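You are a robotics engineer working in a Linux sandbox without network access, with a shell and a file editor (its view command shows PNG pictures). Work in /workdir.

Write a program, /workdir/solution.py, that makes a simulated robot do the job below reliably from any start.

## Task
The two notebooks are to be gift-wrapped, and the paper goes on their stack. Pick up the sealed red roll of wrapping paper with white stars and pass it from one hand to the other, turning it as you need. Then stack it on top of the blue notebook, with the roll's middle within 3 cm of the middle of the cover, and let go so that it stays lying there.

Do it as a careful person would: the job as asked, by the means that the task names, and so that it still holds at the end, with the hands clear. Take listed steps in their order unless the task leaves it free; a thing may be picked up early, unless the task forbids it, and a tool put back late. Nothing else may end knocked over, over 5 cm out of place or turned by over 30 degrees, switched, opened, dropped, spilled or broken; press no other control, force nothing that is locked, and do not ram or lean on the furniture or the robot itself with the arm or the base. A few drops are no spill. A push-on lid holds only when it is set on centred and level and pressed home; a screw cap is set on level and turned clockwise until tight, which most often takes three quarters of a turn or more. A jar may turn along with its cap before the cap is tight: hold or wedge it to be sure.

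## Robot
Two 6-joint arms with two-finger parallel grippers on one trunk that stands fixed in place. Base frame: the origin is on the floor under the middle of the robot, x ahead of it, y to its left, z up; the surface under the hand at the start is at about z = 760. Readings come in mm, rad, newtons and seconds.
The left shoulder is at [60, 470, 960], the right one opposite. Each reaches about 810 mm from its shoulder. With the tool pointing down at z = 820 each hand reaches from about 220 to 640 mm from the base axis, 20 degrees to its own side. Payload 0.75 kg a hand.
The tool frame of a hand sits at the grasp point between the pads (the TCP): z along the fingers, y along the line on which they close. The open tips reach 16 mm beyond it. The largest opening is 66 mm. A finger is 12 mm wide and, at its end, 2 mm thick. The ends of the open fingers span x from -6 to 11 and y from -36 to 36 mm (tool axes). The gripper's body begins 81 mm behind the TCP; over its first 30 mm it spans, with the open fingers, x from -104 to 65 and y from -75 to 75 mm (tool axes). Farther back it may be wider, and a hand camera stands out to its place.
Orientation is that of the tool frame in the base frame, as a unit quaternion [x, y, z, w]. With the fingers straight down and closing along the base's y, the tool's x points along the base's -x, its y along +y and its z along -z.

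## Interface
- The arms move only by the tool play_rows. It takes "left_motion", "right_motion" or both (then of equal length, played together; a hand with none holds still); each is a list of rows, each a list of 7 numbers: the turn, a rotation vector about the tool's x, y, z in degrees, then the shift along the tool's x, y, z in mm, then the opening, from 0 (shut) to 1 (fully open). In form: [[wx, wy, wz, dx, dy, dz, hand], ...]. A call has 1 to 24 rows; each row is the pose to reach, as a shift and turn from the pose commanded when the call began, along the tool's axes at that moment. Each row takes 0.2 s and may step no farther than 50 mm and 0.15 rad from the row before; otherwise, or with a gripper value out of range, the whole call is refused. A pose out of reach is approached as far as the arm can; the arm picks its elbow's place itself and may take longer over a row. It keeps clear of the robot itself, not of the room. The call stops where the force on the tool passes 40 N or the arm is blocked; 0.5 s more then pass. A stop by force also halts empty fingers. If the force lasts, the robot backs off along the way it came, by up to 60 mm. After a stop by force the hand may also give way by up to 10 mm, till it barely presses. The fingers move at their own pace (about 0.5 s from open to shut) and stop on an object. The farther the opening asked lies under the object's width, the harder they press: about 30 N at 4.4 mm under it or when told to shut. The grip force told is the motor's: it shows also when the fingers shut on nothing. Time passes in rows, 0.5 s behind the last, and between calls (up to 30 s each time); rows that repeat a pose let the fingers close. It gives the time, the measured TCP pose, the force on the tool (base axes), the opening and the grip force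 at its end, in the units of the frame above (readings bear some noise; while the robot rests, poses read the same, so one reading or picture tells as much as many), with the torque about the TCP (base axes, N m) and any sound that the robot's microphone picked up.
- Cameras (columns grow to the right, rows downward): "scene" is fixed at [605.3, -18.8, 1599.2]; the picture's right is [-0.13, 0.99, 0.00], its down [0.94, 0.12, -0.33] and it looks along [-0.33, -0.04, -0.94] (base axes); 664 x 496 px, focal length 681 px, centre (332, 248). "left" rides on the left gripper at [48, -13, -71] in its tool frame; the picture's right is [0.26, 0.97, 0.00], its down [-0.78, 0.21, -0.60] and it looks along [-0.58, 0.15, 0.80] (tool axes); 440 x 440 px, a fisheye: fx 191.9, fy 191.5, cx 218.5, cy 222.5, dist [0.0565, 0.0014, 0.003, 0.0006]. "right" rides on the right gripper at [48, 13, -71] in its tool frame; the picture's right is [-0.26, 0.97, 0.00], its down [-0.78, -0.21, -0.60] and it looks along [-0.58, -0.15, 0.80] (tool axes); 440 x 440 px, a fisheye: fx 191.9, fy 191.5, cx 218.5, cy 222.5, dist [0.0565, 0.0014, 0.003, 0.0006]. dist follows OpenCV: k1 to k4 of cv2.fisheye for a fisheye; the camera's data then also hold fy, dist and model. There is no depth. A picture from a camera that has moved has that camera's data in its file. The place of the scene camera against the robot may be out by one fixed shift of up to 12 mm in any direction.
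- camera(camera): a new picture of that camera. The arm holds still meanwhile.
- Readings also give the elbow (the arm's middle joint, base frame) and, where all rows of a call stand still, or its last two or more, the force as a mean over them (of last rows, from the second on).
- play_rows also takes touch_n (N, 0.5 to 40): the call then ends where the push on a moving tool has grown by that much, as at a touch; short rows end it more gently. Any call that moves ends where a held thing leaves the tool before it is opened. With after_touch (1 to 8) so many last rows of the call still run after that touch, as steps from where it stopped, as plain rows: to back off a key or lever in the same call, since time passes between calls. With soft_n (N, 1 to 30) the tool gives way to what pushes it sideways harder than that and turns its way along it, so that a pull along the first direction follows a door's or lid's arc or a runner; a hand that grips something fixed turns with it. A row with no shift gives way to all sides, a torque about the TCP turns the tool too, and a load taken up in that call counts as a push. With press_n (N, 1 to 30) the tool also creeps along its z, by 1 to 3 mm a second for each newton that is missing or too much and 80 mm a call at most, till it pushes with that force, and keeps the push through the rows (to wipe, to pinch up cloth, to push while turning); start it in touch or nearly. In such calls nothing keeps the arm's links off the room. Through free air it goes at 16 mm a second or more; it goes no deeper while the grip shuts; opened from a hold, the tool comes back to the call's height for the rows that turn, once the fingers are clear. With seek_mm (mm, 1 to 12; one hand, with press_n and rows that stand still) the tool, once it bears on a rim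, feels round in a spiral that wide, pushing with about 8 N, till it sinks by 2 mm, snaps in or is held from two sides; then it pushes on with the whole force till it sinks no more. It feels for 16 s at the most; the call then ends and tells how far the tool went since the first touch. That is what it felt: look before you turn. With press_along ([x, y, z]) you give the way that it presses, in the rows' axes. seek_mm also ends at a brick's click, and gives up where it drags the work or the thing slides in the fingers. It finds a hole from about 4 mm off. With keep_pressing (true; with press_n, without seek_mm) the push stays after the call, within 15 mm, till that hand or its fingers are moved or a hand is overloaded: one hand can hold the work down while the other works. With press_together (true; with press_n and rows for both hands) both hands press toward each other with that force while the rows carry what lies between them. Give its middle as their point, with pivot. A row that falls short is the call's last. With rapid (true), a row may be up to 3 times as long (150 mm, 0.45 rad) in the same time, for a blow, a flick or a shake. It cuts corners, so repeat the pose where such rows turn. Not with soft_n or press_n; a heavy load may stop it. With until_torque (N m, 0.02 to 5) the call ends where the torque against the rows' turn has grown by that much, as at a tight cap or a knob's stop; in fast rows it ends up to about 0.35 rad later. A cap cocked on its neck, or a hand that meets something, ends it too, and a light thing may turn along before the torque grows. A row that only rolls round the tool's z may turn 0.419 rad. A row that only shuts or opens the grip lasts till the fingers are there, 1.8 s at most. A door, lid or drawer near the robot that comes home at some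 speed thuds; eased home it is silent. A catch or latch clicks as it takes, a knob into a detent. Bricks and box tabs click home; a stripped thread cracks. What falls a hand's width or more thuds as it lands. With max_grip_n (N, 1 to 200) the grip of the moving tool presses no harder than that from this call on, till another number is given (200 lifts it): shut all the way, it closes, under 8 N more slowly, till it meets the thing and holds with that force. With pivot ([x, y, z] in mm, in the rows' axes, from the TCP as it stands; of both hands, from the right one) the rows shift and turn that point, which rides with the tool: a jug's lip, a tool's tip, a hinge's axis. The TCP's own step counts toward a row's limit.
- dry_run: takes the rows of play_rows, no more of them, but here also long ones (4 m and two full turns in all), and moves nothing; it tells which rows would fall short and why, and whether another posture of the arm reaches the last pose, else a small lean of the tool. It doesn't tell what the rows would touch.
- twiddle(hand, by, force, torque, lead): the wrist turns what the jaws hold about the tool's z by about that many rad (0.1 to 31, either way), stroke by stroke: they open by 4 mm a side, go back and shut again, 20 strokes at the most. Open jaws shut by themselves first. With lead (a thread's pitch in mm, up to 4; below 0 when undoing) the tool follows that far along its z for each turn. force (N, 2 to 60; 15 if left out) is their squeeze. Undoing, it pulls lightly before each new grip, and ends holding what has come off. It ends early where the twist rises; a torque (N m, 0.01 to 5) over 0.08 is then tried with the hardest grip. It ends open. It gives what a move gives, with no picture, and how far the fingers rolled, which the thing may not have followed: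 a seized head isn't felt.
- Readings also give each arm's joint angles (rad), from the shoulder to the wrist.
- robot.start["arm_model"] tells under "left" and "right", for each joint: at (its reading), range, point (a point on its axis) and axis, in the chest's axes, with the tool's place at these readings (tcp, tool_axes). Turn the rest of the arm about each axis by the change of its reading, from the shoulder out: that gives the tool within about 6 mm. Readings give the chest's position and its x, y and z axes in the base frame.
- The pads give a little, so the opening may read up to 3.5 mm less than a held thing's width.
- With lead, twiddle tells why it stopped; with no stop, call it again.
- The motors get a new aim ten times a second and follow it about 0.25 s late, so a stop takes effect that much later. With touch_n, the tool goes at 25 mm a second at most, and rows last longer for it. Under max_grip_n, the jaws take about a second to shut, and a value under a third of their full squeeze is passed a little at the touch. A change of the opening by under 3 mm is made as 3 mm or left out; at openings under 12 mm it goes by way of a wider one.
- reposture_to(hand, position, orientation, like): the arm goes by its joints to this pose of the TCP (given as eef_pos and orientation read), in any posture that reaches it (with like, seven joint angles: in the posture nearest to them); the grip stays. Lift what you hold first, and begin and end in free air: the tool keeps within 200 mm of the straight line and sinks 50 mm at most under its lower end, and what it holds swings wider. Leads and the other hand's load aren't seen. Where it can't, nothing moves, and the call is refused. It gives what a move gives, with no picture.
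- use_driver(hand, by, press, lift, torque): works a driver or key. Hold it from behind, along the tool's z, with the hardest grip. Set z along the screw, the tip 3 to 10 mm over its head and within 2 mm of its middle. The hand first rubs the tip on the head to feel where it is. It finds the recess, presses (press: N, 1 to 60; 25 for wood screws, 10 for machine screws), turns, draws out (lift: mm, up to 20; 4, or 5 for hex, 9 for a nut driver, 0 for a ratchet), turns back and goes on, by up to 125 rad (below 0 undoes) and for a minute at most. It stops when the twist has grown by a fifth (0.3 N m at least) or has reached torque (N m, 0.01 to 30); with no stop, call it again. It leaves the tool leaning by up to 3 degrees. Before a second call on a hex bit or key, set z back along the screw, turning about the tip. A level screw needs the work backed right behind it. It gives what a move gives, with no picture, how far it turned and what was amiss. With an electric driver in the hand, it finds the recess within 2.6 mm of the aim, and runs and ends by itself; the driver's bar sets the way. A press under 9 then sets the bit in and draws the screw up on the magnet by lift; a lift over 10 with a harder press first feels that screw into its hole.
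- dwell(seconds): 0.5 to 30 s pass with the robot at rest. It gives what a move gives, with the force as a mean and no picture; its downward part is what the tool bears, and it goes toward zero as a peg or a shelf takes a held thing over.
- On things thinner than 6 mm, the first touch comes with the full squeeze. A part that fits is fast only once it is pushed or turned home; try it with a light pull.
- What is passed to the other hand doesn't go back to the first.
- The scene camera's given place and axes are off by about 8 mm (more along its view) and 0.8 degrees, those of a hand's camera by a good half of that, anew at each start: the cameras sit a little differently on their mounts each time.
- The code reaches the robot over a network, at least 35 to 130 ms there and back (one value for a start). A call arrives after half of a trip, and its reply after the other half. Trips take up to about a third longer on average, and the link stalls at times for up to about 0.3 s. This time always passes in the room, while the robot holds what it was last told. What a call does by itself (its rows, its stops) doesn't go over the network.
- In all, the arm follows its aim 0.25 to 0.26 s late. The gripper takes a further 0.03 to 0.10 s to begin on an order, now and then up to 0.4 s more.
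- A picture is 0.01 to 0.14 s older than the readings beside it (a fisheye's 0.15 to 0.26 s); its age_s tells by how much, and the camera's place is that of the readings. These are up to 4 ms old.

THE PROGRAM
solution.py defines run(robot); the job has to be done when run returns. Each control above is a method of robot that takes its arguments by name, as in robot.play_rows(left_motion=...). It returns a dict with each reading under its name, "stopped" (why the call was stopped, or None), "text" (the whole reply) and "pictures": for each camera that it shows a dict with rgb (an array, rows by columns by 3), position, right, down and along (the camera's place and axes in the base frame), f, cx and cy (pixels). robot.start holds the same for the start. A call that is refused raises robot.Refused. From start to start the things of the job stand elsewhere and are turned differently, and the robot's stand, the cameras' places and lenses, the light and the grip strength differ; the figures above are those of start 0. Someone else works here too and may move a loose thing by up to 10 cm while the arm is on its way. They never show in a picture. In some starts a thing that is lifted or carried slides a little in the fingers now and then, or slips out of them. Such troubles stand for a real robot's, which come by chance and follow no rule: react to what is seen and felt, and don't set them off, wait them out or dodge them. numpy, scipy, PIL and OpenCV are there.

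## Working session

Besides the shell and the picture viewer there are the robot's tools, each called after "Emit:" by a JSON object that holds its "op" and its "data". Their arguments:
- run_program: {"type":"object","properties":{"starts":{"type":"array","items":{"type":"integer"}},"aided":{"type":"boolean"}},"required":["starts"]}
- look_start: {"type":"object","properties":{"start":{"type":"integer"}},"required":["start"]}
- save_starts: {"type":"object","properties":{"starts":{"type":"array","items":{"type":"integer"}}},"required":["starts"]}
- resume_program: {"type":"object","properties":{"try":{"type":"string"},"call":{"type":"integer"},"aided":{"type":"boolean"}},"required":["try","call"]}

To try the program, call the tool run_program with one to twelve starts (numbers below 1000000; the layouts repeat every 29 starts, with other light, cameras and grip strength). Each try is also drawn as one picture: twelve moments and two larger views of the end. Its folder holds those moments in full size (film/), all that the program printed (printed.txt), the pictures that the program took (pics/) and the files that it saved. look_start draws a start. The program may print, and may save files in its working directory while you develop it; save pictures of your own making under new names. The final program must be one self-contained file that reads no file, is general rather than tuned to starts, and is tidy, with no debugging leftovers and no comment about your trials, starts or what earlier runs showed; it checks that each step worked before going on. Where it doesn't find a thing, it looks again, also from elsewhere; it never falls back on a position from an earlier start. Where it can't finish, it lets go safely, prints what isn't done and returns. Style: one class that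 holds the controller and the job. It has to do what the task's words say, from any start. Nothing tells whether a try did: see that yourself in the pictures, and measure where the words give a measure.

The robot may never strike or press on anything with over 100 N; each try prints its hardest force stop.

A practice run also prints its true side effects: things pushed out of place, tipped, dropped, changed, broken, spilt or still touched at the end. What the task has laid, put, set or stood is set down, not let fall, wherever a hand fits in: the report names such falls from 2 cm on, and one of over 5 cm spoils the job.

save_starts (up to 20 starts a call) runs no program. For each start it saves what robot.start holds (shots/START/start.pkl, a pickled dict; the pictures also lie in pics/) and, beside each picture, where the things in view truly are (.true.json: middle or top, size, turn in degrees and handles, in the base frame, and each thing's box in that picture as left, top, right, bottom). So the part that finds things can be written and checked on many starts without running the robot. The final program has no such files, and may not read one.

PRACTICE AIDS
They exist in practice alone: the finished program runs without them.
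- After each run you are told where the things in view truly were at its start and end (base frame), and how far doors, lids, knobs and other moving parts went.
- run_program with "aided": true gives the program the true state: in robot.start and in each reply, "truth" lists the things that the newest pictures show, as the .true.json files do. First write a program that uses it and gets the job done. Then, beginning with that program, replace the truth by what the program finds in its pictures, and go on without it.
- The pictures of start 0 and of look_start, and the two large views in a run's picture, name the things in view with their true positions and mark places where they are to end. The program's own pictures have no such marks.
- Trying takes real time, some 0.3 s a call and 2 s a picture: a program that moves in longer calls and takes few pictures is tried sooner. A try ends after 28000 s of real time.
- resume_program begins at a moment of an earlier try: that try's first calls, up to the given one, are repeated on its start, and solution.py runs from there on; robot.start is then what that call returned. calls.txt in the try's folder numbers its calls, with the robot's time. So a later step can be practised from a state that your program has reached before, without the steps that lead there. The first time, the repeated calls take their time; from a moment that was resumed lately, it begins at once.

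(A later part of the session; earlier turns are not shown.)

View /workdir/pics/m0.png

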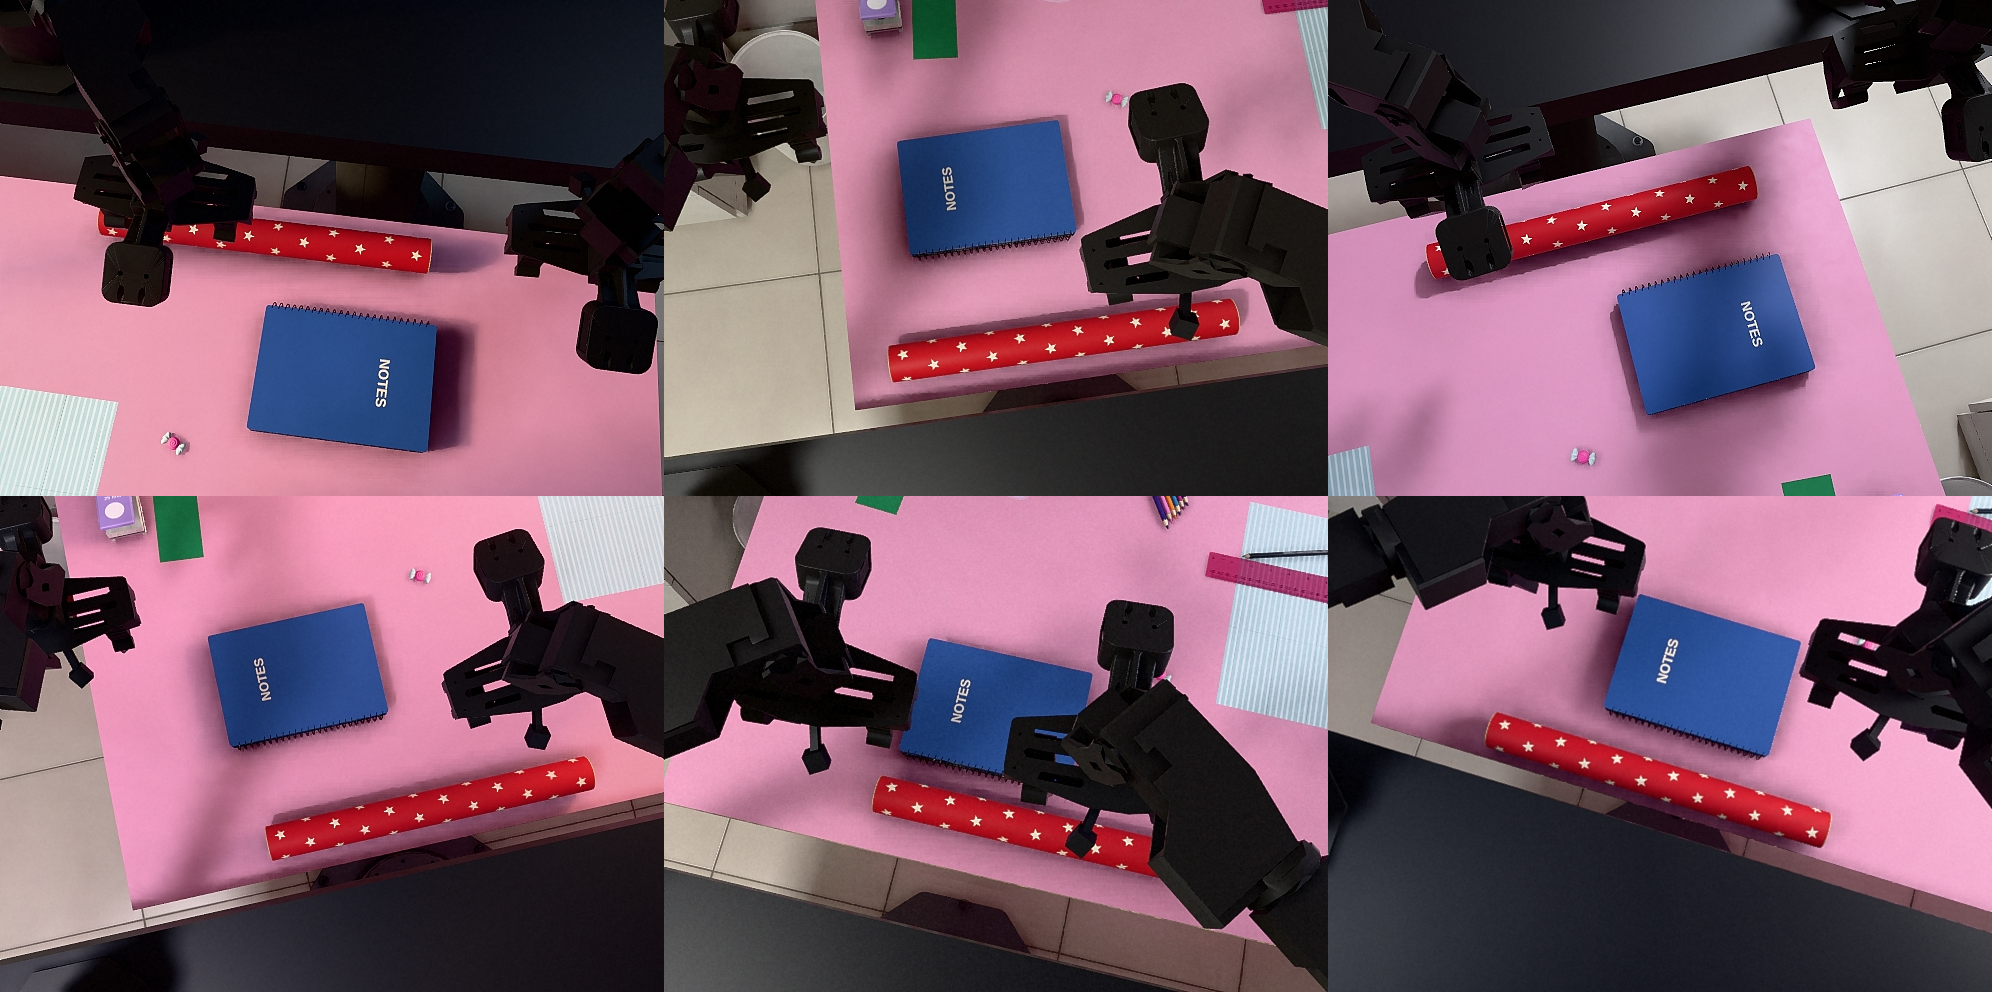

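View /workdir/pics/m6.png

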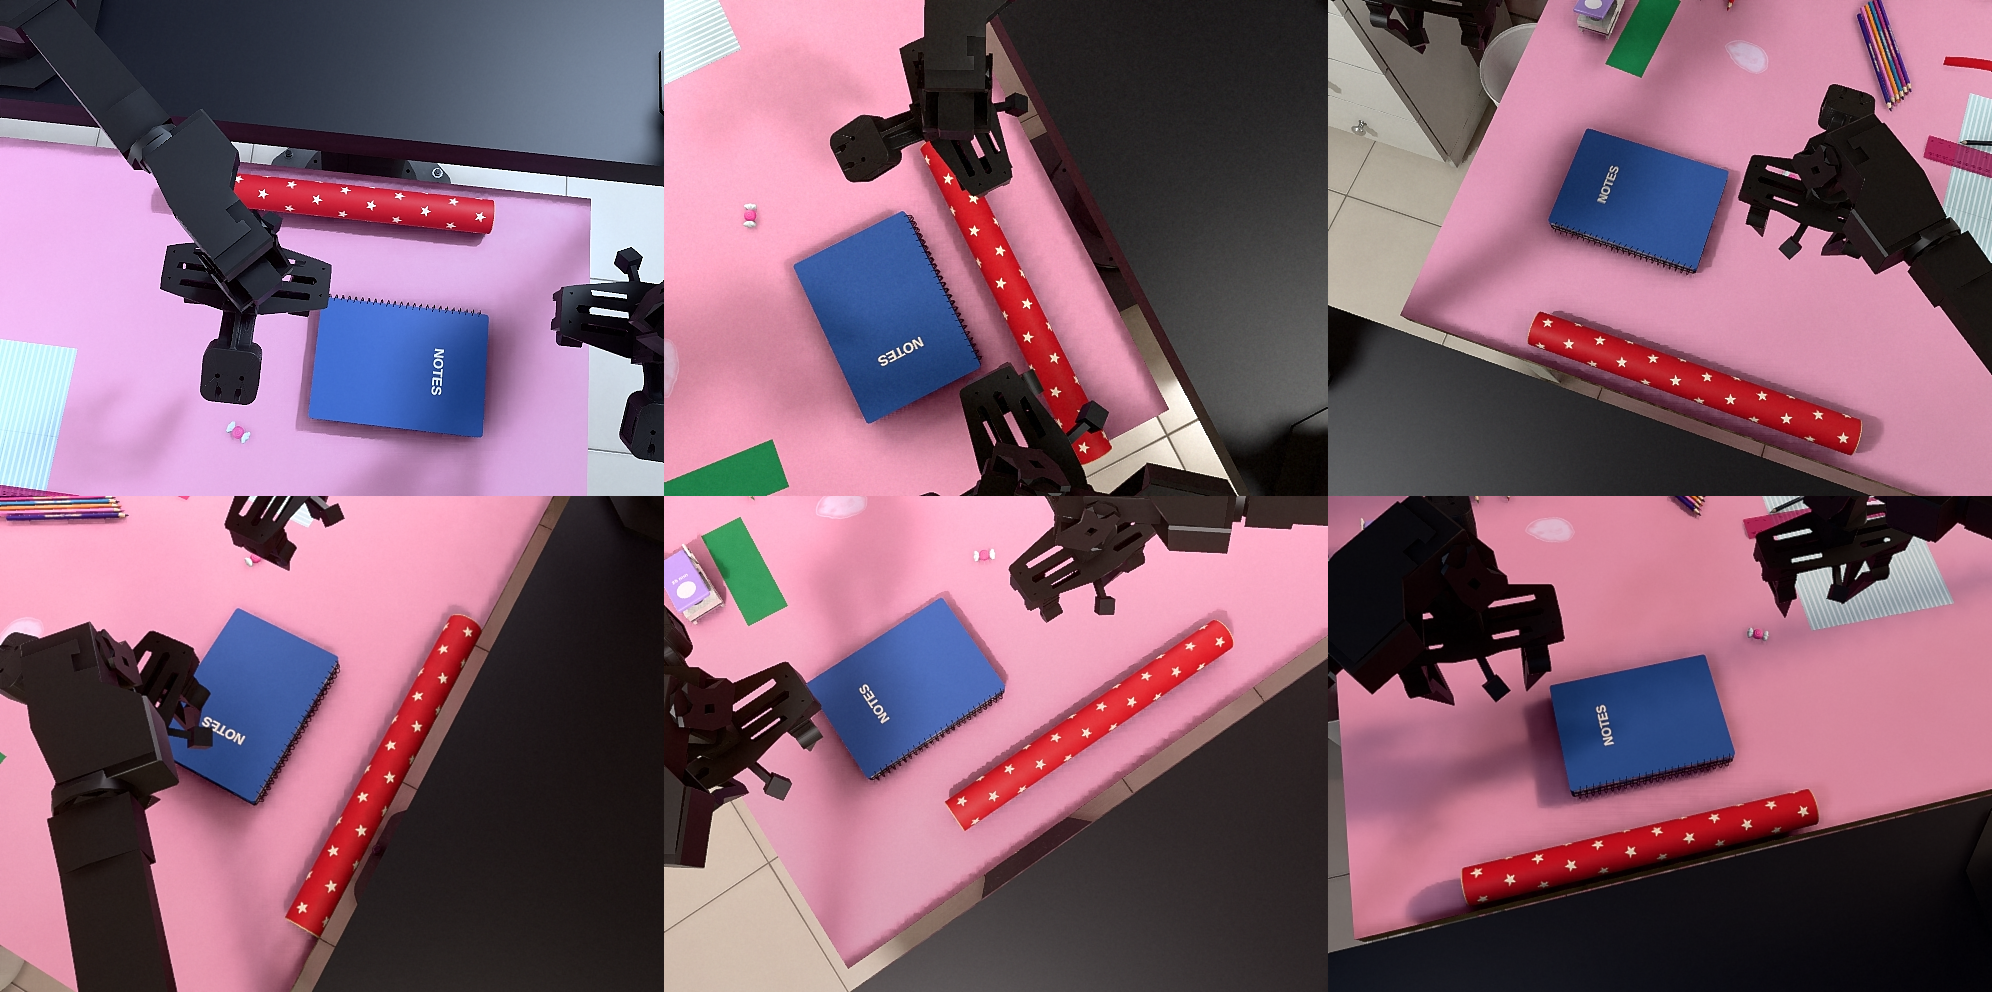

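View /workdir/pics/m12.png

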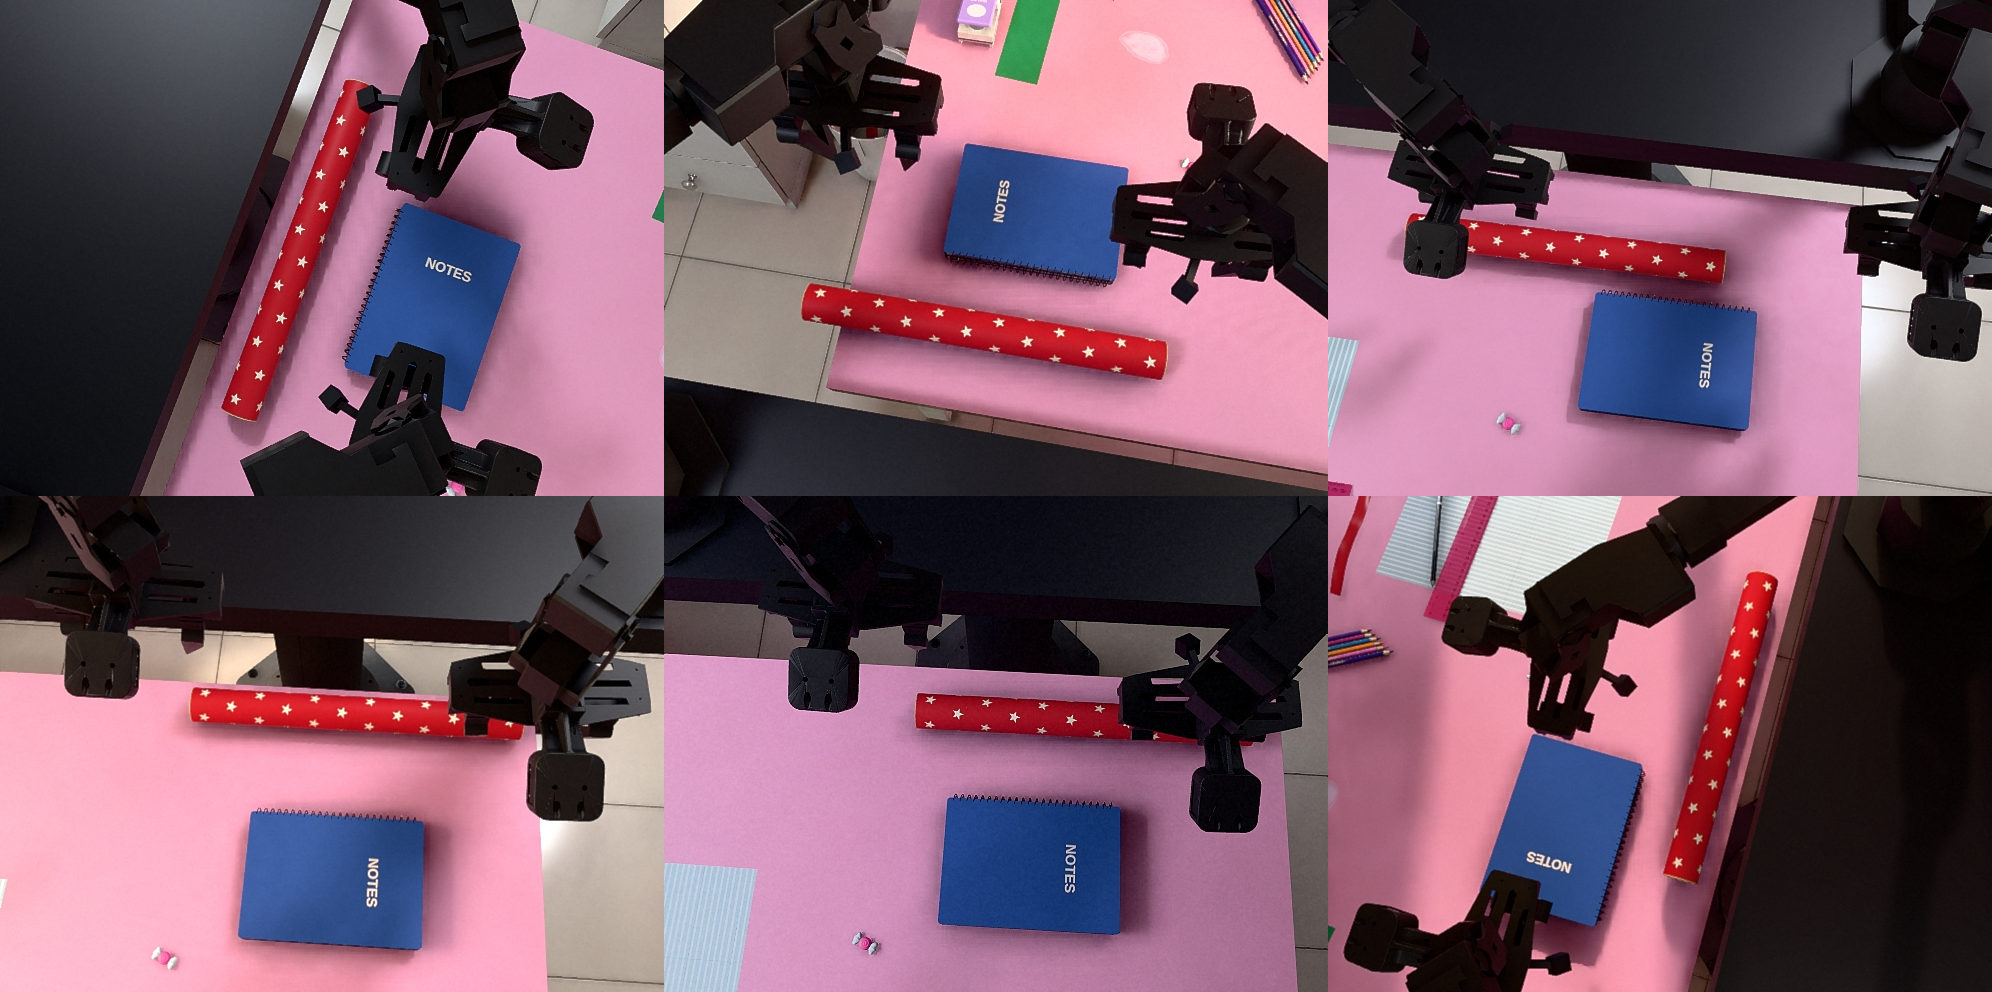

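```bash
cd /workdir; python3 -c "
import json,pickle
for s in range(20):
    T={}
    for c in ['scene','left','right']:
        for t in json.load(open(f'shots/{s}/pics/000_{c}.true.json'))['things']:
            T[(t['name'],tuple(t['centre']))]=t
    d=pickle.load(open(f'shots/{s}/start.pkl','rb'))
    print(s,d['left_eef_pos'],d['right_eef_pos'],d['chest position'],d['pictures']['scene']['position'])
    for t in T.values():
        if 'size' in t: print('    ',t['name'],t['centre'],t['size'],t['yaw'],t['foot_top_z'])
        else: print('    ',t['name'],t['centre'])
" | grep -v punch
```

```text
0 [376.9, 180.4, 984.9] [369.5, -195.1, 967.0] [-0.1, 0.1, 960.2] [ 605.3  -18.8 1599.2]
     sealed wrapping paper roll [301.0, -141.0, 782.0] [420.0, 44.0, 44.0] -90.0 [760.0, 804.0]
     notebook [461.0, -20.0, 779.0] [155.0, 210.0, 13.0] 0.0 [773.0, 786.0]
     notebook [461.0, -20.0, 766.0] [155.0, 210.0, 13.0] 0.0 [760.0, 773.0]
     bonbon charm [564.0, -210.0, 763.0] [30.0, 16.0, 6.0] -117.0 [760.0, 766.0]
     striped card [675.0, -396.0, 760.0]
1 [450.1, 319.1, 1001.6] [289.4, -22.1, 1043.9] [0.0, 0.1, 959.9] [ 219.5  123.2 1610.1]
     sealed wrapping paper roll [249.0, 47.0, 782.0] [420.0, 44.0, 44.0] -90.0 [760.0, 804.0]
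     notebook [450.0, 114.0, 779.0] [155.0, 210.0, 13.0] 0.0 [773.0, 786.0]
     notebook [450.0, 114.0, 766.0] [155.0, 210.0, 13.0] 0.0 [760.0, 773.0]
     bonbon charm [554.0, -75.0, 763.0] [30.0, 16.0, 6.0] -117.0 [760.0, 766.0]
     paper strip [720.0, 150.0, 760.0]
2 [364.9, 321.5, 1041.4] [350.1, -55.5, 1000.8] [-0.1, 0.0, 960.1] [ 605.3   43.  1599.6]
     sealed wrapping paper roll [328.0, 40.0, 782.0] [420.0, 44.0, 44.0] -90.0 [760.0, 804.0]
     notebook [500.0, 148.0, 779.0] [155.0, 210.0, 13.0] 0.0 [773.0, 786.0]
     notebook [500.0, 148.0, 766.0] [155.0, 210.0, 13.0] 0.0 [760.0, 773.0]
     bonbon charm [604.0, -42.0, 763.0] [30.0, 16.0, 6.0] -117.0 [760.0, 766.0]
3 [488.5, 342.3, 965.4] [348.0, -64.8, 1004.8] [0.0, -0.1, 960.0] [ 286.1  136.  1650.9]
     sealed wrapping paper roll [247.0, 8.0, 782.0] [420.0, 44.0, 44.0] -90.0 [760.0, 804.0]
     notebook [450.0, 136.0, 779.0] [155.0, 210.0, 13.0] 0.0 [773.0, 786.0]
     notebook [450.0, 136.0, 766.0] [155.0, 210.0, 13.0] 0.0 [760.0, 773.0]
     bonbon charm [554.0, -54.0, 763.0] [30.0, 16.0, 6.0] -117.0 [760.0, 766.0]
     paper strip [720.0, 250.0, 760.0]
4 [339.4, 101.4, 1010.6] [327.9, -132.3, 1030.6] [-0.0, 0.0, 960.0] [ 207.8  -57.5 1574.1]
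     sealed wrapping paper roll [315.0, -114.0, 782.0] [420.0, 44.0, 44.0] -90.0 [760.0, 804.0]
     notebook [443.0, -20.0, 779.0] [155.0, 210.0, 13.0] 0.0 [773.0, 786.0]
     notebook [443.0, -20.0, 766.0] [155.0, 210.0, 13.0] 0.0 [760.0, 773.0]
     bonbon charm [547.0, -210.0, 763.0] [30.0, 16.0, 6.0] -117.0 [760.0, 766.0]
5 [377.1, 180.4, 968.3] [334.9, -114.7, 1027.9] [-0.1, 0.1, 960.0] [ 182.7   28.8 1589.9]
     sealed wrapping paper roll [235.0, 46.0, 782.0] [420.0, 44.0, 44.0] -90.0 [760.0, 804.0]
     notebook [372.0, 30.0, 779.0] [155.0, 210.0, 13.0] 0.0 [773.0, 786.0]
     notebook [372.0, 30.0, 766.0] [155.0, 210.0, 13.0] 0.0 [760.0, 773.0]
     bonbon charm [476.0, -160.0, 763.0] [30.0, 16.0, 6.0] -117.0 [760.0, 766.0]
     paper strip [720.0, 250.0, 760.0]
6 [418.8, 247.8, 965.7] [406.6, -93.1, 937.3] [-0.1, -0.1, 960.2] [ 548.2   -7.2 1611.7]
     sealed wrapping paper roll [249.0, -37.0, 782.0] [420.0, 44.0, 44.0] -90.0 [760.0, 804.0]
     notebook [450.0, 71.0, 779.0] [155.0, 210.0, 13.0] 0.0 [773.0, 786.0]
     bonbon charm [554.0, -118.0, 763.0] [30.0, 16.0, 6.0] -117.0 [760.0, 766.0]
     notebook [450.0, 71.0, 766.0] [155.0, 210.0, 13.0] 0.0 [760.0, 773.0]
     paper strip [720.0, 150.0, 760.0]
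     navy pencil [778.0, -194.0, 763.0] [170.0, 7.0, 6.0] -151.0 [760.0, 766.0]
     coloured pencil [789.0, -197.0, 763.0] [175.0, 7.0, 6.0] -151.0 [760.0, 766.0]
     coloured pencil [796.0, -202.0, 763.0] [172.0, 7.0, 6.0] -151.0 [760.0, 766.0]
     striped card [625.0, -446.0, 760.0]
     coloured pencil [804.0, -206.0, 763.0] [174.0, 7.0, 6.0] -151.0 [760.0, 766.0]
7 [354.0, 222.5, 1010.1] [283.4, -59.8, 914.5] [-0.1, 0.2, 960.0] [ 327.5  134.3 1604.2]
     sealed wrapping paper roll [306.0, 103.0, 782.0] [420.0, 44.0, 44.0] -90.0 [760.0, 804.0]
     notebook [450.0, 57.0, 779.0] [155.0, 210.0, 13.0] 0.0 [773.0, 786.0]
     notebook [450.0, 57.0, 766.0] [155.0, 210.0, 13.0] 0.0 [760.0, 773.0]
     bonbon charm [554.0, -133.0, 763.0] [30.0, 16.0, 6.0] -117.0 [760.0, 766.0]
8 [474.7, 334.5, 994.9] [407.4, -93.8, 939.7] [-0.1, 0.1, 960.0] [ 123.4  -27.9 1631.6]
     sealed wrapping paper roll [239.0, -31.0, 782.0] [420.0, 44.0, 44.0] -90.0 [760.0, 804.0]
     notebook [450.0, 112.0, 779.0] [155.0, 210.0, 13.0] 0.0 [773.0, 786.0]
     bonbon charm [554.0, -78.0, 763.0] [30.0, 16.0, 6.0] -117.0 [760.0, 766.0]
     notebook [450.0, 112.0, 766.0] [155.0, 210.0, 13.0] 0.0 [760.0, 773.0]
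     paper strip [720.0, 200.0, 760.0]
     striped card [625.0, -396.0, 760.0]
     navy pencil [778.0, -144.0, 763.0] [170.0, 7.0, 6.0] -151.0 [760.0, 766.0]
     coloured pencil [789.0, -147.0, 763.0] [175.0, 7.0, 6.0] -151.0 [760.0, 766.0]
     coloured pencil [796.0, -152.0, 763.0] [172.0, 7.0, 6.0] -151.0 [760.0, 766.0]
     ruler [664.0, -405.0, 761.0] [318.0, 37.0, 2.0] -91.0 [760.0, 762.0]
     coloured pencil [804.0, -156.0, 763.0] [174.0, 7.0, 6.0] -151.0 [760.0, 766.0]
     graphite pencil [707.0, -363.0, 764.0] [153.0, 8.0, 7.0] 106.0 [760.0, 767.0]
9 [385.1, 162.6, 972.3] [403.6, -107.0, 952.8] [0.0, 0.1, 960.1] [ 166.6  235.5 1565.6]
     sealed wrapping paper roll [220.0, 21.0, 782.0] [420.0, 44.0, 44.0] -90.0 [760.0, 804.0]
     notebook [410.0, 30.0, 779.0] [155.0, 210.0, 13.0] 0.0 [773.0, 786.0]
     bonbon charm [514.0, -160.0, 763.0] [30.0, 16.0, 6.0] -117.0 [760.0, 766.0]
     notebook [410.0, 30.0, 766.0] [155.0, 210.0, 13.0] 0.0 [760.0, 773.0]
     striped card [625.0, -346.0, 760.0]
     ruler [664.0, -355.0, 761.0] [318.0, 37.0, 2.0] -91.0 [760.0, 762.0]
     paper strip [720.0, 250.0, 760.0]
     graphite pencil [707.0, -313.0, 764.0] [153.0, 8.0, 7.0] 106.0 [760.0, 767.0]
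     navy pencil [778.0, -94.0, 763.0] [170.0, 7.0, 6.0] -151.0 [760.0, 766.0]
     coloured pencil [789.0, -97.0, 763.0] [175.0, 7.0, 6.0] -151.0 [760.0, 766.0]
     coloured pencil [796.0, -102.0, 763.0] [172.0, 7.0, 6.0] -151.0 [760.0, 766.0]
     coloured pencil [804.0, -106.0, 763.0] [174.0, 7.0, 6.0] -151.0 [760.0, 766.0]
10 [393.0, 209.2, 1021.8] [392.3, -144.3, 939.4] [0.2, 0.1, 960.1] [ 212.4   86.7 1612.6]
     sealed wrapping paper roll [279.0, -110.0, 782.0] [420.0, 44.0, 44.0] -90.0 [760.0, 804.0]
     notebook [450.0, 58.0, 779.0] [155.0, 210.0, 13.0] 0.0 [773.0, 786.0]
     bonbon charm [554.0, -132.0, 763.0] [30.0, 16.0, 6.0] -117.0 [760.0, 766.0]
     notebook [450.0, 58.0, 766.0] [155.0, 210.0, 13.0] 0.0 [760.0, 773.0]
     striped card [625.0, -446.0, 760.0]
     paper strip [720.0, 150.0, 760.0]
     navy pencil [778.0, -194.0, 763.0] [170.0, 7.0, 6.0] -151.0 [760.0, 766.0]
     coloured pencil [789.0, -197.0, 763.0] [175.0, 7.0, 6.0] -151.0 [760.0, 766.0]
     coloured pencil [796.0, -202.0, 763.0] [172.0, 7.0, 6.0] -151.0 [760.0, 766.0]
11 [344.9, 80.5, 1017.9] [410.0, -272.8, 951.9] [-0.1, -0.1, 960.0] [  37.2   12.6 1561.8]
     sealed wrapping paper roll [225.0, -37.0, 782.0] [420.0, 44.0, 44.0] -90.0 [760.0, 804.0]
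     notebook [382.0, -70.0, 779.0] [155.0, 210.0, 13.0] 0.0 [773.0, 786.0]
     bonbon charm [486.0, -260.0, 763.0] [30.0, 16.0, 6.0] -117.0 [760.0, 766.0]
     notebook [382.0, -70.0, 766.0] [155.0, 210.0, 13.0] 0.0 [760.0, 773.0]
     striped card [625.0, -446.0, 760.0]
     ruler [664.0, -455.0, 761.0] [318.0, 37.0, 2.0] -91.0 [760.0, 762.0]
     graphite pencil [707.0, -413.0, 764.0] [153.0, 8.0, 7.0] 106.0 [760.0, 767.0]
     navy pencil [778.0, -194.0, 763.0] [170.0, 7.0, 6.0] -151.0 [760.0, 766.0]
     coloured pencil [789.0, -197.0, 763.0] [175.0, 7.0, 6.0] -151.0 [760.0, 766.0]
     coloured pencil [796.0, -202.0, 763.0] [172.0, 7.0, 6.0] -151.0 [760.0, 766.0]
     coloured pencil [804.0, -206.0, 763.0] [174.0, 7.0, 6.0] -151.0 [760.0, 766.0]
     magenta pencil [810.0, -211.0, 763.0] [168.0, 7.0, 6.0] -151.0 [760.0, 766.0]
12 [336.0, 110.6, 977.7] [391.1, -146.5, 948.0] [0.0, -0.1, 960.2] [ 321.2  -63.7 1606.4]
     sealed wrapping paper roll [253.0, -9.0, 782.0] [420.0, 44.0, 44.0] -90.0 [760.0, 804.0]
     notebook [421.0, -20.0, 779.0] [155.0, 210.0, 13.0] 0.0 [773.0, 786.0]
     notebook [421.0, -20.0, 766.0] [155.0, 210.0, 13.0] 0.0 [760.0, 773.0]
     bonbon charm [525.0, -210.0, 763.0] [30.0, 16.0, 6.0] -117.0 [760.0, 766.0]
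     striped card [625.0, -396.0, 760.0]
     ruler [664.0, -405.0, 761.0] [318.0, 37.0, 2.0] -91.0 [760.0, 762.0]
     graphite pencil [707.0, -363.0, 764.0] [153.0, 8.0, 7.0] 106.0 [760.0, 767.0]
     navy pencil [778.0, -144.0, 763.0] [170.0, 7.0, 6.0] -151.0 [760.0, 766.0]
     coloured pencil [789.0, -147.0, 763.0] [175.0, 7.0, 6.0] -151.0 [760.0, 766.0]
     coloured pencil [796.0, -152.0, 763.0] [172.0, 7.0, 6.0] -151.0 [760.0, 766.0]
13 [392.9, 262.6, 1009.9] [351.5, -40.5, 966.0] [-0.1, -0.0, 959.9] [ 128.2  106.8 1562.2]
     sealed wrapping paper roll [292.0, 140.0, 782.0] [420.0, 44.0, 44.0] -90.0 [760.0, 804.0]
     notebook [450.0, 99.0, 779.0] [155.0, 210.0, 13.0] 0.0 [773.0, 786.0]
     notebook [450.0, 99.0, 766.0] [155.0, 210.0, 13.0] 0.0 [760.0, 773.0]
     bonbon charm [554.0, -90.0, 763.0] [30.0, 16.0, 6.0] -117.0 [760.0, 766.0]
     paper strip [720.0, 150.0, 760.0]
14 [378.7, 387.9, 999.0] [351.4, -41.4, 957.0] [0.0, 0.0, 959.9] [ 605.2  165.7 1622.4]
     sealed wrapping paper roll [323.0, 12.0, 782.0] [420.0, 44.0, 44.0] -90.0 [760.0, 804.0]
     notebook [450.0, 165.0, 779.0] [155.0, 210.0, 13.0] 0.0 [773.0, 786.0]
     bonbon charm [554.0, -24.0, 763.0] [30.0, 16.0, 6.0] -117.0 [760.0, 766.0]
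     notebook [450.0, 165.0, 766.0] [155.0, 210.0, 13.0] 0.0 [760.0, 773.0]
     paper strip [720.0, 250.0, 760.0]
15 [395.3, 221.8, 1015.6] [331.9, -122.3, 1031.3] [0.1, 0.0, 960.0] [ 639.7   72.1 1583.4]
     sealed wrapping paper roll [292.0, 74.0, 782.0] [420.0, 44.0, 44.0] -90.0 [760.0, 804.0]
     notebook [500.0, 58.0, 779.0] [155.0, 210.0, 13.0] 0.0 [773.0, 786.0]
     notebook [500.0, 58.0, 766.0] [155.0, 210.0, 13.0] 0.0 [760.0, 773.0]
     bonbon charm [604.0, -132.0, 763.0] [30.0, 16.0, 6.0] -117.0 [760.0, 766.0]
16 [381.1, 171.5, 958.3] [330.0, -128.9, 997.9] [0.1, 0.1, 959.8] [ 605.4   12.8 1588.2]
     sealed wrapping paper roll [319.0, 103.0, 782.0] [420.0, 44.0, 44.0] -90.0 [760.0, 804.0]
     notebook [500.0, 45.0, 779.0] [155.0, 210.0, 13.0] 0.0 [773.0, 786.0]
     notebook [500.0, 45.0, 766.0] [155.0, 210.0, 13.0] 0.0 [760.0, 773.0]
     bonbon charm [604.0, -145.0, 763.0] [30.0, 16.0, 6.0] -117.0 [760.0, 766.0]
     paper strip [770.0, 200.0, 760.0]
17 [380.9, 172.2, 954.8] [402.3, -112.4, 953.2] [0.1, -0.1, 960.1] [ 270.2   76.  1622. ]
     sealed wrapping paper roll [246.0, -158.0, 782.0] [420.0, 44.0, 44.0] -90.0 [760.0, 804.0]
     notebook [402.0, 30.0, 779.0] [155.0, 210.0, 13.0] 0.0 [773.0, 786.0]
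     bonbon charm [506.0, -160.0, 763.0] [30.0, 16.0, 6.0] -117.0 [760.0, 766.0]
     notebook [402.0, 30.0, 766.0] [155.0, 210.0, 13.0] 0.0 [760.0, 773.0]
     striped card [625.0, -346.0, 760.0]
     paper strip [720.0, 250.0, 760.0]
     ruler [664.0, -355.0, 761.0] [318.0, 37.0, 2.0] -91.0 [760.0, 762.0]
     graphite pencil [707.0, -313.0, 764.0] [153.0, 8.0, 7.0] 106.0 [760.0, 767.0]
     navy pencil [778.0, -94.0, 763.0] [170.0, 7.0, 6.0] -151.0 [760.0, 766.0]
     coloured pencil [789.0, -97.0, 763.0] [175.0, 7.0, 6.0] -151.0 [760.0, 766.0]
     coloured pencil [796.0, -102.0, 763.0] [172.0, 7.0, 6.0] -151.0 [760.0, 766.0]
     coloured pencil [804.0, -106.0, 763.0] [174.0, 7.0, 6.0] -151.0 [760.0, 766.0]
18 [376.9, 181.3, 977.0] [338.0, -105.0, 1021.0] [-0.2, 0.0, 960.0] [ 232.7  -11.3 1611. ]
     sealed wrapping paper roll [248.0, -28.0, 782.0] [420.0, 44.0, 44.0] -90.0 [760.0, 804.0]
     notebook [450.0, 16.0, 779.0] [155.0, 210.0, 13.0] 0.0 [773.0, 786.0]
     notebook [450.0, 16.0, 766.0] [155.0, 210.0, 13.0] 0.0 [760.0, 773.0]
     bonbon charm [554.0, -174.0, 763.0] [30.0, 16.0, 6.0] -117.0 [760.0, 766.0]
     paper strip [720.0, 200.0, 760.0]
19 [321.5, 148.7, 1022.7] [326.4, -137.6, 1035.7] [0.0, -0.0, 959.9] [  66.7  180.4 1550.5]
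     sealed wrapping paper roll [252.0, 24.0, 782.0] [420.0, 44.0, 44.0] -90.0 [760.0, 804.0]
     notebook [373.0, -20.0, 779.0] [155.0, 210.0, 13.0] 0.0 [773.0, 786.0]
     notebook [373.0, -20.0, 766.0] [155.0, 210.0, 13.0] 0.0 [760.0, 773.0]
     bonbon charm [477.0, -210.0, 763.0] [30.0, 16.0, 6.0] -117.0 [760.0, 766.0]
```

```bash
mkdir -p /workdir/dev; cd /workdir; cat > dev/lib.py <<'EOF'
import numpy as np, cv2, pickle, time
from scipy.spatial.transform import Rotation as Rot
np.set_printoptions(precision=1, suppress=True, linewidth=160)

def tool_axes(side, lean, cam_in=False, axis=np.array([0,1.,0])):
    # axis: roll direction to the left
    s = 1 if side=='left' else -1
    out = s*axis
    z = -np.cos(np.radians(lean))*np.array([0,0,1.]) - np.sin(np.radians(lean))*out
    x = out - z*(out@z); x/=np.linalg.norm(x)
    if cam_in: x=-x
    return np.column_stack([x, np.cross(z,x), z])

class B:
    def __init__(s, robot):
        s.r=robot; s.last=robot.start; s.open={'left':1.0,'right':1.0}; s.log=[]
    def pose(s,h):
        return np.array(s.last[h+'_eef_pos'],float), Rot.from_quat(s.last[h+'_orientation']).as_matrix()
    def rows(s,h,p,R,n):
        p0,R0=s.pose(h)
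        d=R0.T@(np.array(p)-p0); w=Rot.from_matrix(R0.T@R).as_rotvec()
        return [[*map(float,np.degrees(w)*k/n),*map(float,d*k/n),s.open[h]] for k in range(1,n+1)]
    def move(s,goals,step=30,turn=0.12,hold=1,**kw):
        n=1
        for h,(p,R) in goals.items():
            p0,R0=s.pose(h)
            n=max(n,int(np.ceil(np.linalg.norm(np.array(p)-p0)/step)),int(np.ceil(Rot.from_matrix(R0.T@R).magnitude()/turn)))
        n=min(n,24-hold)
        a={}
        for h,(p,R) in goals.items():
            r=s.rows(h,p,R,n); a[h+'_motion']=r+[r[-1]]*hold
        s.last=s.r.play_rows(**a,**kw)
        for h,(p,R) in goals.items():
            p0,R0=s.pose(h)
            print('move',h,np.array(p),'err',p0-p,np.degrees(Rot.from_matrix(R0@R.T).as_rotvec()),'F',s.last[h+'_wrist_force'],'M',s.last[h+'_moment'],'w',s.last[h+'_width'],s.last[h+'_grip_force'],s.last['stopped'],list(s.last.get('pictures',{})))
    def grip(s,h,o,n=4,**kw):
        s.open[h]=o
        s.last=s.r.play_rows(**{h+'_motion':[[0,0,0,0,0,0,o]]*n},**kw)
        print('grip',h,o,'w',s.last[h+'_width'],s.last[h+'_grip_force'],'F',s.last[h+'_wrist_force'],s.last['stopped'],s.pose(h)[0])
    def cam(s,c,tag=''):
        s.last=s.r.camera(camera=c)
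        s.log.append((tag,c,s.last))
        pickle.dump(s.log,open('log.pkl','wb'))
        t=s.truth()
        if t: print('  cam',c,tag,{k:t[k] for k in t if k not in('name','size','box')})
        return s.last['pictures'][c]
    def truth(s,name='sealed wrapping paper roll'):
        T=s.last.get('truth',[])
        if isinstance(T,dict): T=T.get('things',[])
        for t in T:
            if t['name']==name: return t
EOF
cat > dev/e1.py <<'EOF'
def run(robot):
    b=B(robot)
    print(str(robot.start['truth'])[:600])
    c=np.array(b.truth()['centre'])
    RR=tool_axes('right',20); RL=tool_axes('left',20)
    b.move({'right':([300,-330,960],RR),'left':([300,330,960],RL)})
    print(b.last['text'])
    b.cam('scene','park')
    g=c+[0,-70,0]
    b.move({'right':(g+[0,0,100],RR)})
    b.move({'right':(g+[0,0,100],RR)})
    b.cam('right','hover100')
    b.move({'right':(g+[0,0,50],RR)})
    b.cam('right','hover50')
    b.cam('scene','hover50')
    b.move({'right':(g+[0,0,4],RR)},step=10)
    b.cam('right','down')
    b.grip('right',0,max_grip_n=20)
    b.cam('right','shut')
    b.move({'right':(g+[0,0,60],RR)},step=10)
    b.cam('right','lift')
    b.cam('scene','lift')
    b.last=robot.dwell(seconds=5)
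    print(b.last['text'])
    b.cam('scene','lift')
    b.move({'right':(g+[0,0,10],RR)},step=10)
    b.move({'right':(g+[0,0,-15],RR)},step=3,touch_n=4)
    print(b.last['text'])
    b.cam('scene','set')
    b.grip('right',1)
    b.cam('scene','open')
    b.move({'right':(g+[0,0,100],RR)},step=10)
    b.cam('scene','up')
    b.last=robot.dwell(seconds=5)
    b.cam('scene','up')
EOF
cat dev/lib.py dev/e1.py > solution.py
```

```text
(no output)
```

Emit:
{"op": "run_program", "data": {"starts": [0], "aided": true}}

```text
start 0: the program crashed; ended at 4 s after 2 calls; force stops 0; side effects: none; picture: runs/002_start0/film.png
truly, at the start (base frame, mm): sealed wrapping paper roll middle [301.0, -141.0, 782.0], turned -90.0 degrees; notebook middle [461.0, -20.0, 779.0], turned 0.0 degrees; notebook middle [461.0, -20.0, 766.0], turned 0.0 degrees; bonbon charm middle [564.0, -210.0, 763.0], turned -117.0 degrees; striped card middle [675.0, -396.0, 760.0], its own corners [[525.0, -286.0, 760.0], [523.0, -500.0, 760.0], [820.0, -504.0, 760.0], [822.0, -289.0, 760.0]], 100% lying open; punch ram middle [760.0, 270.0, 793.0], slid to -0.0 (shut 0.0, open 10.0); punch lever middle [774.0, 270.0, 809.0], turned to -0.0 degrees (shut 0.0, open 12.0)
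truly, at the end (base frame, mm): sealed wrapping paper roll middle [301.0, -141.0, 782.0], turned -90.0 degrees; notebook middle [461.0, -20.0, 779.0], turned 0.0 degrees; bonbon charm middle [564.0, -210.0, 763.0], turned -117.0 degrees; notebook middle [461.0, -20.0, 766.0], turned 0.0 degrees; striped card middle [675.0, -396.0, 760.0], its own corners [[525.0, -286.0, 760.0], [523.0, -500.0, 760.0], [820.0, -504.0, 760.0], [822.0, -289.0, 760.0]], 100% lying open
truly, parts that move: punch ram slides from 0 (shut) to 10 (open) mm: -0 at the start, -0 to -0 on the way, -0 at the end; punch lever turns from 0 (shut) to 12 (open) degrees: -0 at the start, -0 to -0 on the way, -0 at the end
[{'name': 'sealed wrapping paper roll', 'centre': [301.0, -141.0, 782.0], 'size': [420.0, 44.0, 44.0], 'yaw': -90.0, 'tilt': 0, 'foot_top_z': [760.0, 804.0]}, {'name': 'notebook', 'centre': [461.0, -20.0, 779.0], 'size': [155.0, 210.0, 13.0], 'yaw': 0.0, 'tilt': 0, 'foot_top_z': [773.0, 786.0]}, {'name': 'notebook', 'centre': [461.0, -20.0, 766.0], 'size': [155.0, 210.0, 13.0], 'yaw': 0.0, 'tilt': 0, 'foot_top_z': [760.0, 773.0]}, {'name': 'bonbon charm', 'centre': [564.0, -210.0, 763.0], 'size': [30.0, 16.0, 6.0], 'yaw': -117.0, 'tilt': 0, 'foot_top_z': [760.0, 766.0]}, {'name': 'striped card
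move right [ 300 -330  960] err [ 1.5  1.1 -2.1] [ 0.   0.  -0.1] F [11.8, 4.7, -1.5] M [-0.1, -0.4, -0.12] w 66.1 0.1 None []
move left [300 330 960] err [ 2.2 -0.6 -0.5] [-0.4  0.1 -0.2] F [12.0, -5.8, 0.8] M [0.06, -0.38, 0.11] w 66.1 0.0 None []
clock: 3.7
left_eef_pos: [302.2, 329.4, 959.5]
left_orientation: [0.697, 0.695, -0.126, 0.124]
left_wrist_force: [12.0, -5.8, 0.8]
left_moment: [0.06, -0.38, 0.11]
left_width: 66.1
left_grip_force: 0.0
left_joint angles: [0.286, -0.271, 0.0, 2.246, 0.384, 1.096, -1.454]
left_elbow: [37.9, 475.9, 1265.0]
right_eef_pos: [301.5, -328.9, 957.9]
right_orientation: [-0.696, 0.697, 0.123, 0.123]
right_wrist_force: [11.8, 4.7, -1.5]
right_moment: [-0.1, -0.4, -0.12]
right_width: 66.1
right_grip_force: 0.1
right_joint angles: [0.293, -0.272, 0.0, 2.251, 0.377, 1.087, -1.44]
right_elbow: [37.9, -477.0, 1264.9]
left joints allow a turn about the tool's z of: [1.571, -4.363]
right joints allow a turn about the tool's z of: [4.363, -1.571]
chest position: [-0.1, 0.1, 960.2]
chest axes: [[1.0, 0.0, 0.0], [0.0, 1.0, 0.0], [0.0, 0.0, 1.0]]
  cam scene park {'centre': [301.0, -141.0, 782.0], 'yaw': -90.0, 'tilt': 0, 'foot_top_z': [760.0, 804.0]}
Traceback (most recent call last):
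  File "solution.py", line 61, in run
    b.move({'right':(g+[0,0,100],RR)})
    ~~~~~~^^^^^^^^^^^^^^^^^^^^^^^^^^^^
  File "solution.py", line 26, in move
    p0,R0=s.pose(h)
          ~~~~~~^^^
  File "solution.py", line 18, in pose
    return np.array(s.last[h+'_eef_pos'],float), Rot.from_quat(s.last[h+'_orientation']).as_matrix()
                    ~~~~~~^^^^^^^^^^^^^^
KeyError: 'right_eef_pos'
```

```bash
cd /workdir; python3 - <<'EOF'
s=open('dev/lib.py').read()
s=s.replace("""        s.last=s.r.camera(camera=c)
        s.log.append((tag,c,s.last))""","""        s.last={**s.last,**s.r.camera(camera=c)}
        s.log.append((tag,c,s.last))""")
open('dev/lib.py','w').write(s)
EOF
sed -i "s/    print(str(robot.start\['truth'\])\[:600\])//; s/    print(b.last\['text'\])/    print([l for l in b.last['text'].splitlines() if not l.startswith(('left','chest','right_j','right_el','right_o'))])/" dev/e1.py
cat dev/lib.py dev/e1.py > solution.py
```

```text
(no output)
```

Emit:
{"op": "run_program", "data": {"starts": [0], "aided": true}}

```text
start 0: the program ran to its end; ended at 35 s after 26 calls; force stops 0; side effects: none; picture: runs/003_start0/film.png
truly, at the start (base frame, mm): sealed wrapping paper roll middle [301.0, -141.0, 782.0], turned -90.0 degrees; notebook middle [461.0, -20.0, 779.0], turned 0.0 degrees; notebook middle [461.0, -20.0, 766.0], turned 0.0 degrees; bonbon charm middle [564.0, -210.0, 763.0], turned -117.0 degrees; striped card middle [675.0, -396.0, 760.0], its own corners [[525.0, -286.0, 760.0], [523.0, -500.0, 760.0], [820.0, -504.0, 760.0], [822.0, -289.0, 760.0]], 100% lying open; punch ram middle [760.0, 270.0, 793.0], slid to -0.0 (shut 0.0, open 10.0); punch lever middle [774.0, 270.0, 809.0], turned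 to -0.0 degrees (shut 0.0, open 12.0)
truly, at the end (base frame, mm): sealed wrapping paper roll middle [301.0, -140.0, 782.0], turned -90.0 degrees; notebook middle [461.0, -20.0, 779.0], turned 0.0 degrees; notebook middle [461.0, -20.0, 766.0], turned 0.0 degrees; bonbon charm middle [564.0, -210.0, 763.0], turned -117.0 degrees; striped card middle [675.0, -396.0, 760.0], its own corners [[525.0, -286.0, 760.0], [523.0, -500.0, 760.0], [820.0, -504.0, 760.0], [822.0, -289.0, 760.0]], 100% lying open
truly, parts that move: punch ram slides from 0 (shut) to 10 (open) mm: -0 at the start, -0 to -0 on the way, -0 at the end; punch lever turns from 0 (shut) to 12 (open) degrees: -0 at the start, -0 to -0 on the way, -0 at the end
.2] [0.4 0.1 0. ] F [2.0, 1.0, 5.9] M [-0.07, 0.34, 0.23] w 66.1 0.1 None []
  cam right down {'centre': [301.0, -141.0, 782.0], 'yaw': -90.0, 'tilt': 0, 'foot_top_z': [760.0, 804.0]}
grip right 0 w 38.4 16.3 F [-0.5, -0.4, 4.7] None [ 301.9 -211.1  785. ]
  cam right shut {'centre': [298.0, -141.0, 782.0], 'yaw': -91.0, 'tilt': 1, 'foot_top_z': [760.0, 804.0]}
move right [ 301. -211.  842.] err [ -6.8  -5.5 -12.9] [-1.4  2.   0. ] F [0.3, -0.3, -12.2] M [0.1, -0.31, -0.18] w 38.4 16.4 None []
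  cam right lift {'centre': [292.0, -147.0, 816.0], 'yaw': -90.0, 'tilt': 9, 'foot_top_z': [760.0, 871.0]}
  cam scene lift {'centre': [292.0, -147.0, 816.0], 'yaw': -90.0, 'tilt': 9, 'foot_top_z': [760.0, 871.0]}
['clock: 20.7', 'right_eef_pos: [295.6, -215.5, 830.8]', 'right_wrist_force: [1.7, 2.2, -9.9]', 'right_mean force: [1.21, 1.22, -11.19]', 'right_moment: [0.08, -0.26, -0.12]', 'right_width: 38.4', 'right_grip_force: 15.9']
  cam scene lift {'centre': [293.0, -146.0, 817.0], 'yaw': -90.0, 'tilt': 10, 'foot_top_z': [760.0, 874.0]}
move right [ 301. -211.  792.] err [ 6.2  4.3 12.3] [ 1.2 -1.7  0.2] F [2.2, 1.6, 6.0] M [-0.14, 0.31, 0.2] w 38.4 16.0 None []
move right [ 301. -211.  767.] err [ 3.7  1.8 24.6] [ 0.3 -0.8 -0.3] F [1.2, 0.8, -5.8] M [0.14, -0.34, -0.18] w 38.4 16.1 stopped in row 5 (right hand): the force on the tool changed by as much as was asked; the commanded pose now lies on the row's line, as far along as the tool got []
['clock: 24.1', 'right_eef_pos: [304.7, -209.2, 791.6]', 'right_wrist_force: [1.2, 0.8, -5.8]', 'right_moment: [0.14, -0.34, -0.18]', 'right_width: 38.4', 'right_grip_force: 16.1', "right joints allow a turn about the tool's z of: [4.538, -1.571]", "stopped in row 5 (right hand): the force on the tool changed by as much as was asked; the commanded pose now lies on the row's line, as far along as the tool got"]
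  cam scene set {'centre': [300.0, -139.0, 787.0], 'yaw': -90.0, 'tilt': 3, 'foot_top_z': [759.0, 815.0]}
grip right 1 w 66.1 0.0 F [-3.4, -1.8, -3.7] None [ 302.8 -210.4  791.6]
  cam scene open {'centre': [301.0, -140.0, 782.0], 'yaw': -90.0, 'tilt': 0, 'foot_top_z': [760.0, 804.0]}
move right [ 301. -211.  882.] err [-2.6 -0.6 -5.5] [-0.4  0.5  0.2] F [0.0, 1.9, -10.6] M [0.24, -0.3, -0.13] w 66.1 0.1 None []
  cam scene up {'centre': [301.0, -140.0, 782.0], 'yaw': -90.0, 'tilt': 0, 'foot_top_z': [760.0, 804.0]}
  cam scene up {'centre': [301.0, -140.0, 782.0], 'yaw': -90.0, 'tilt': 0, 'foot_top_z': [760.0, 804.0]}
```

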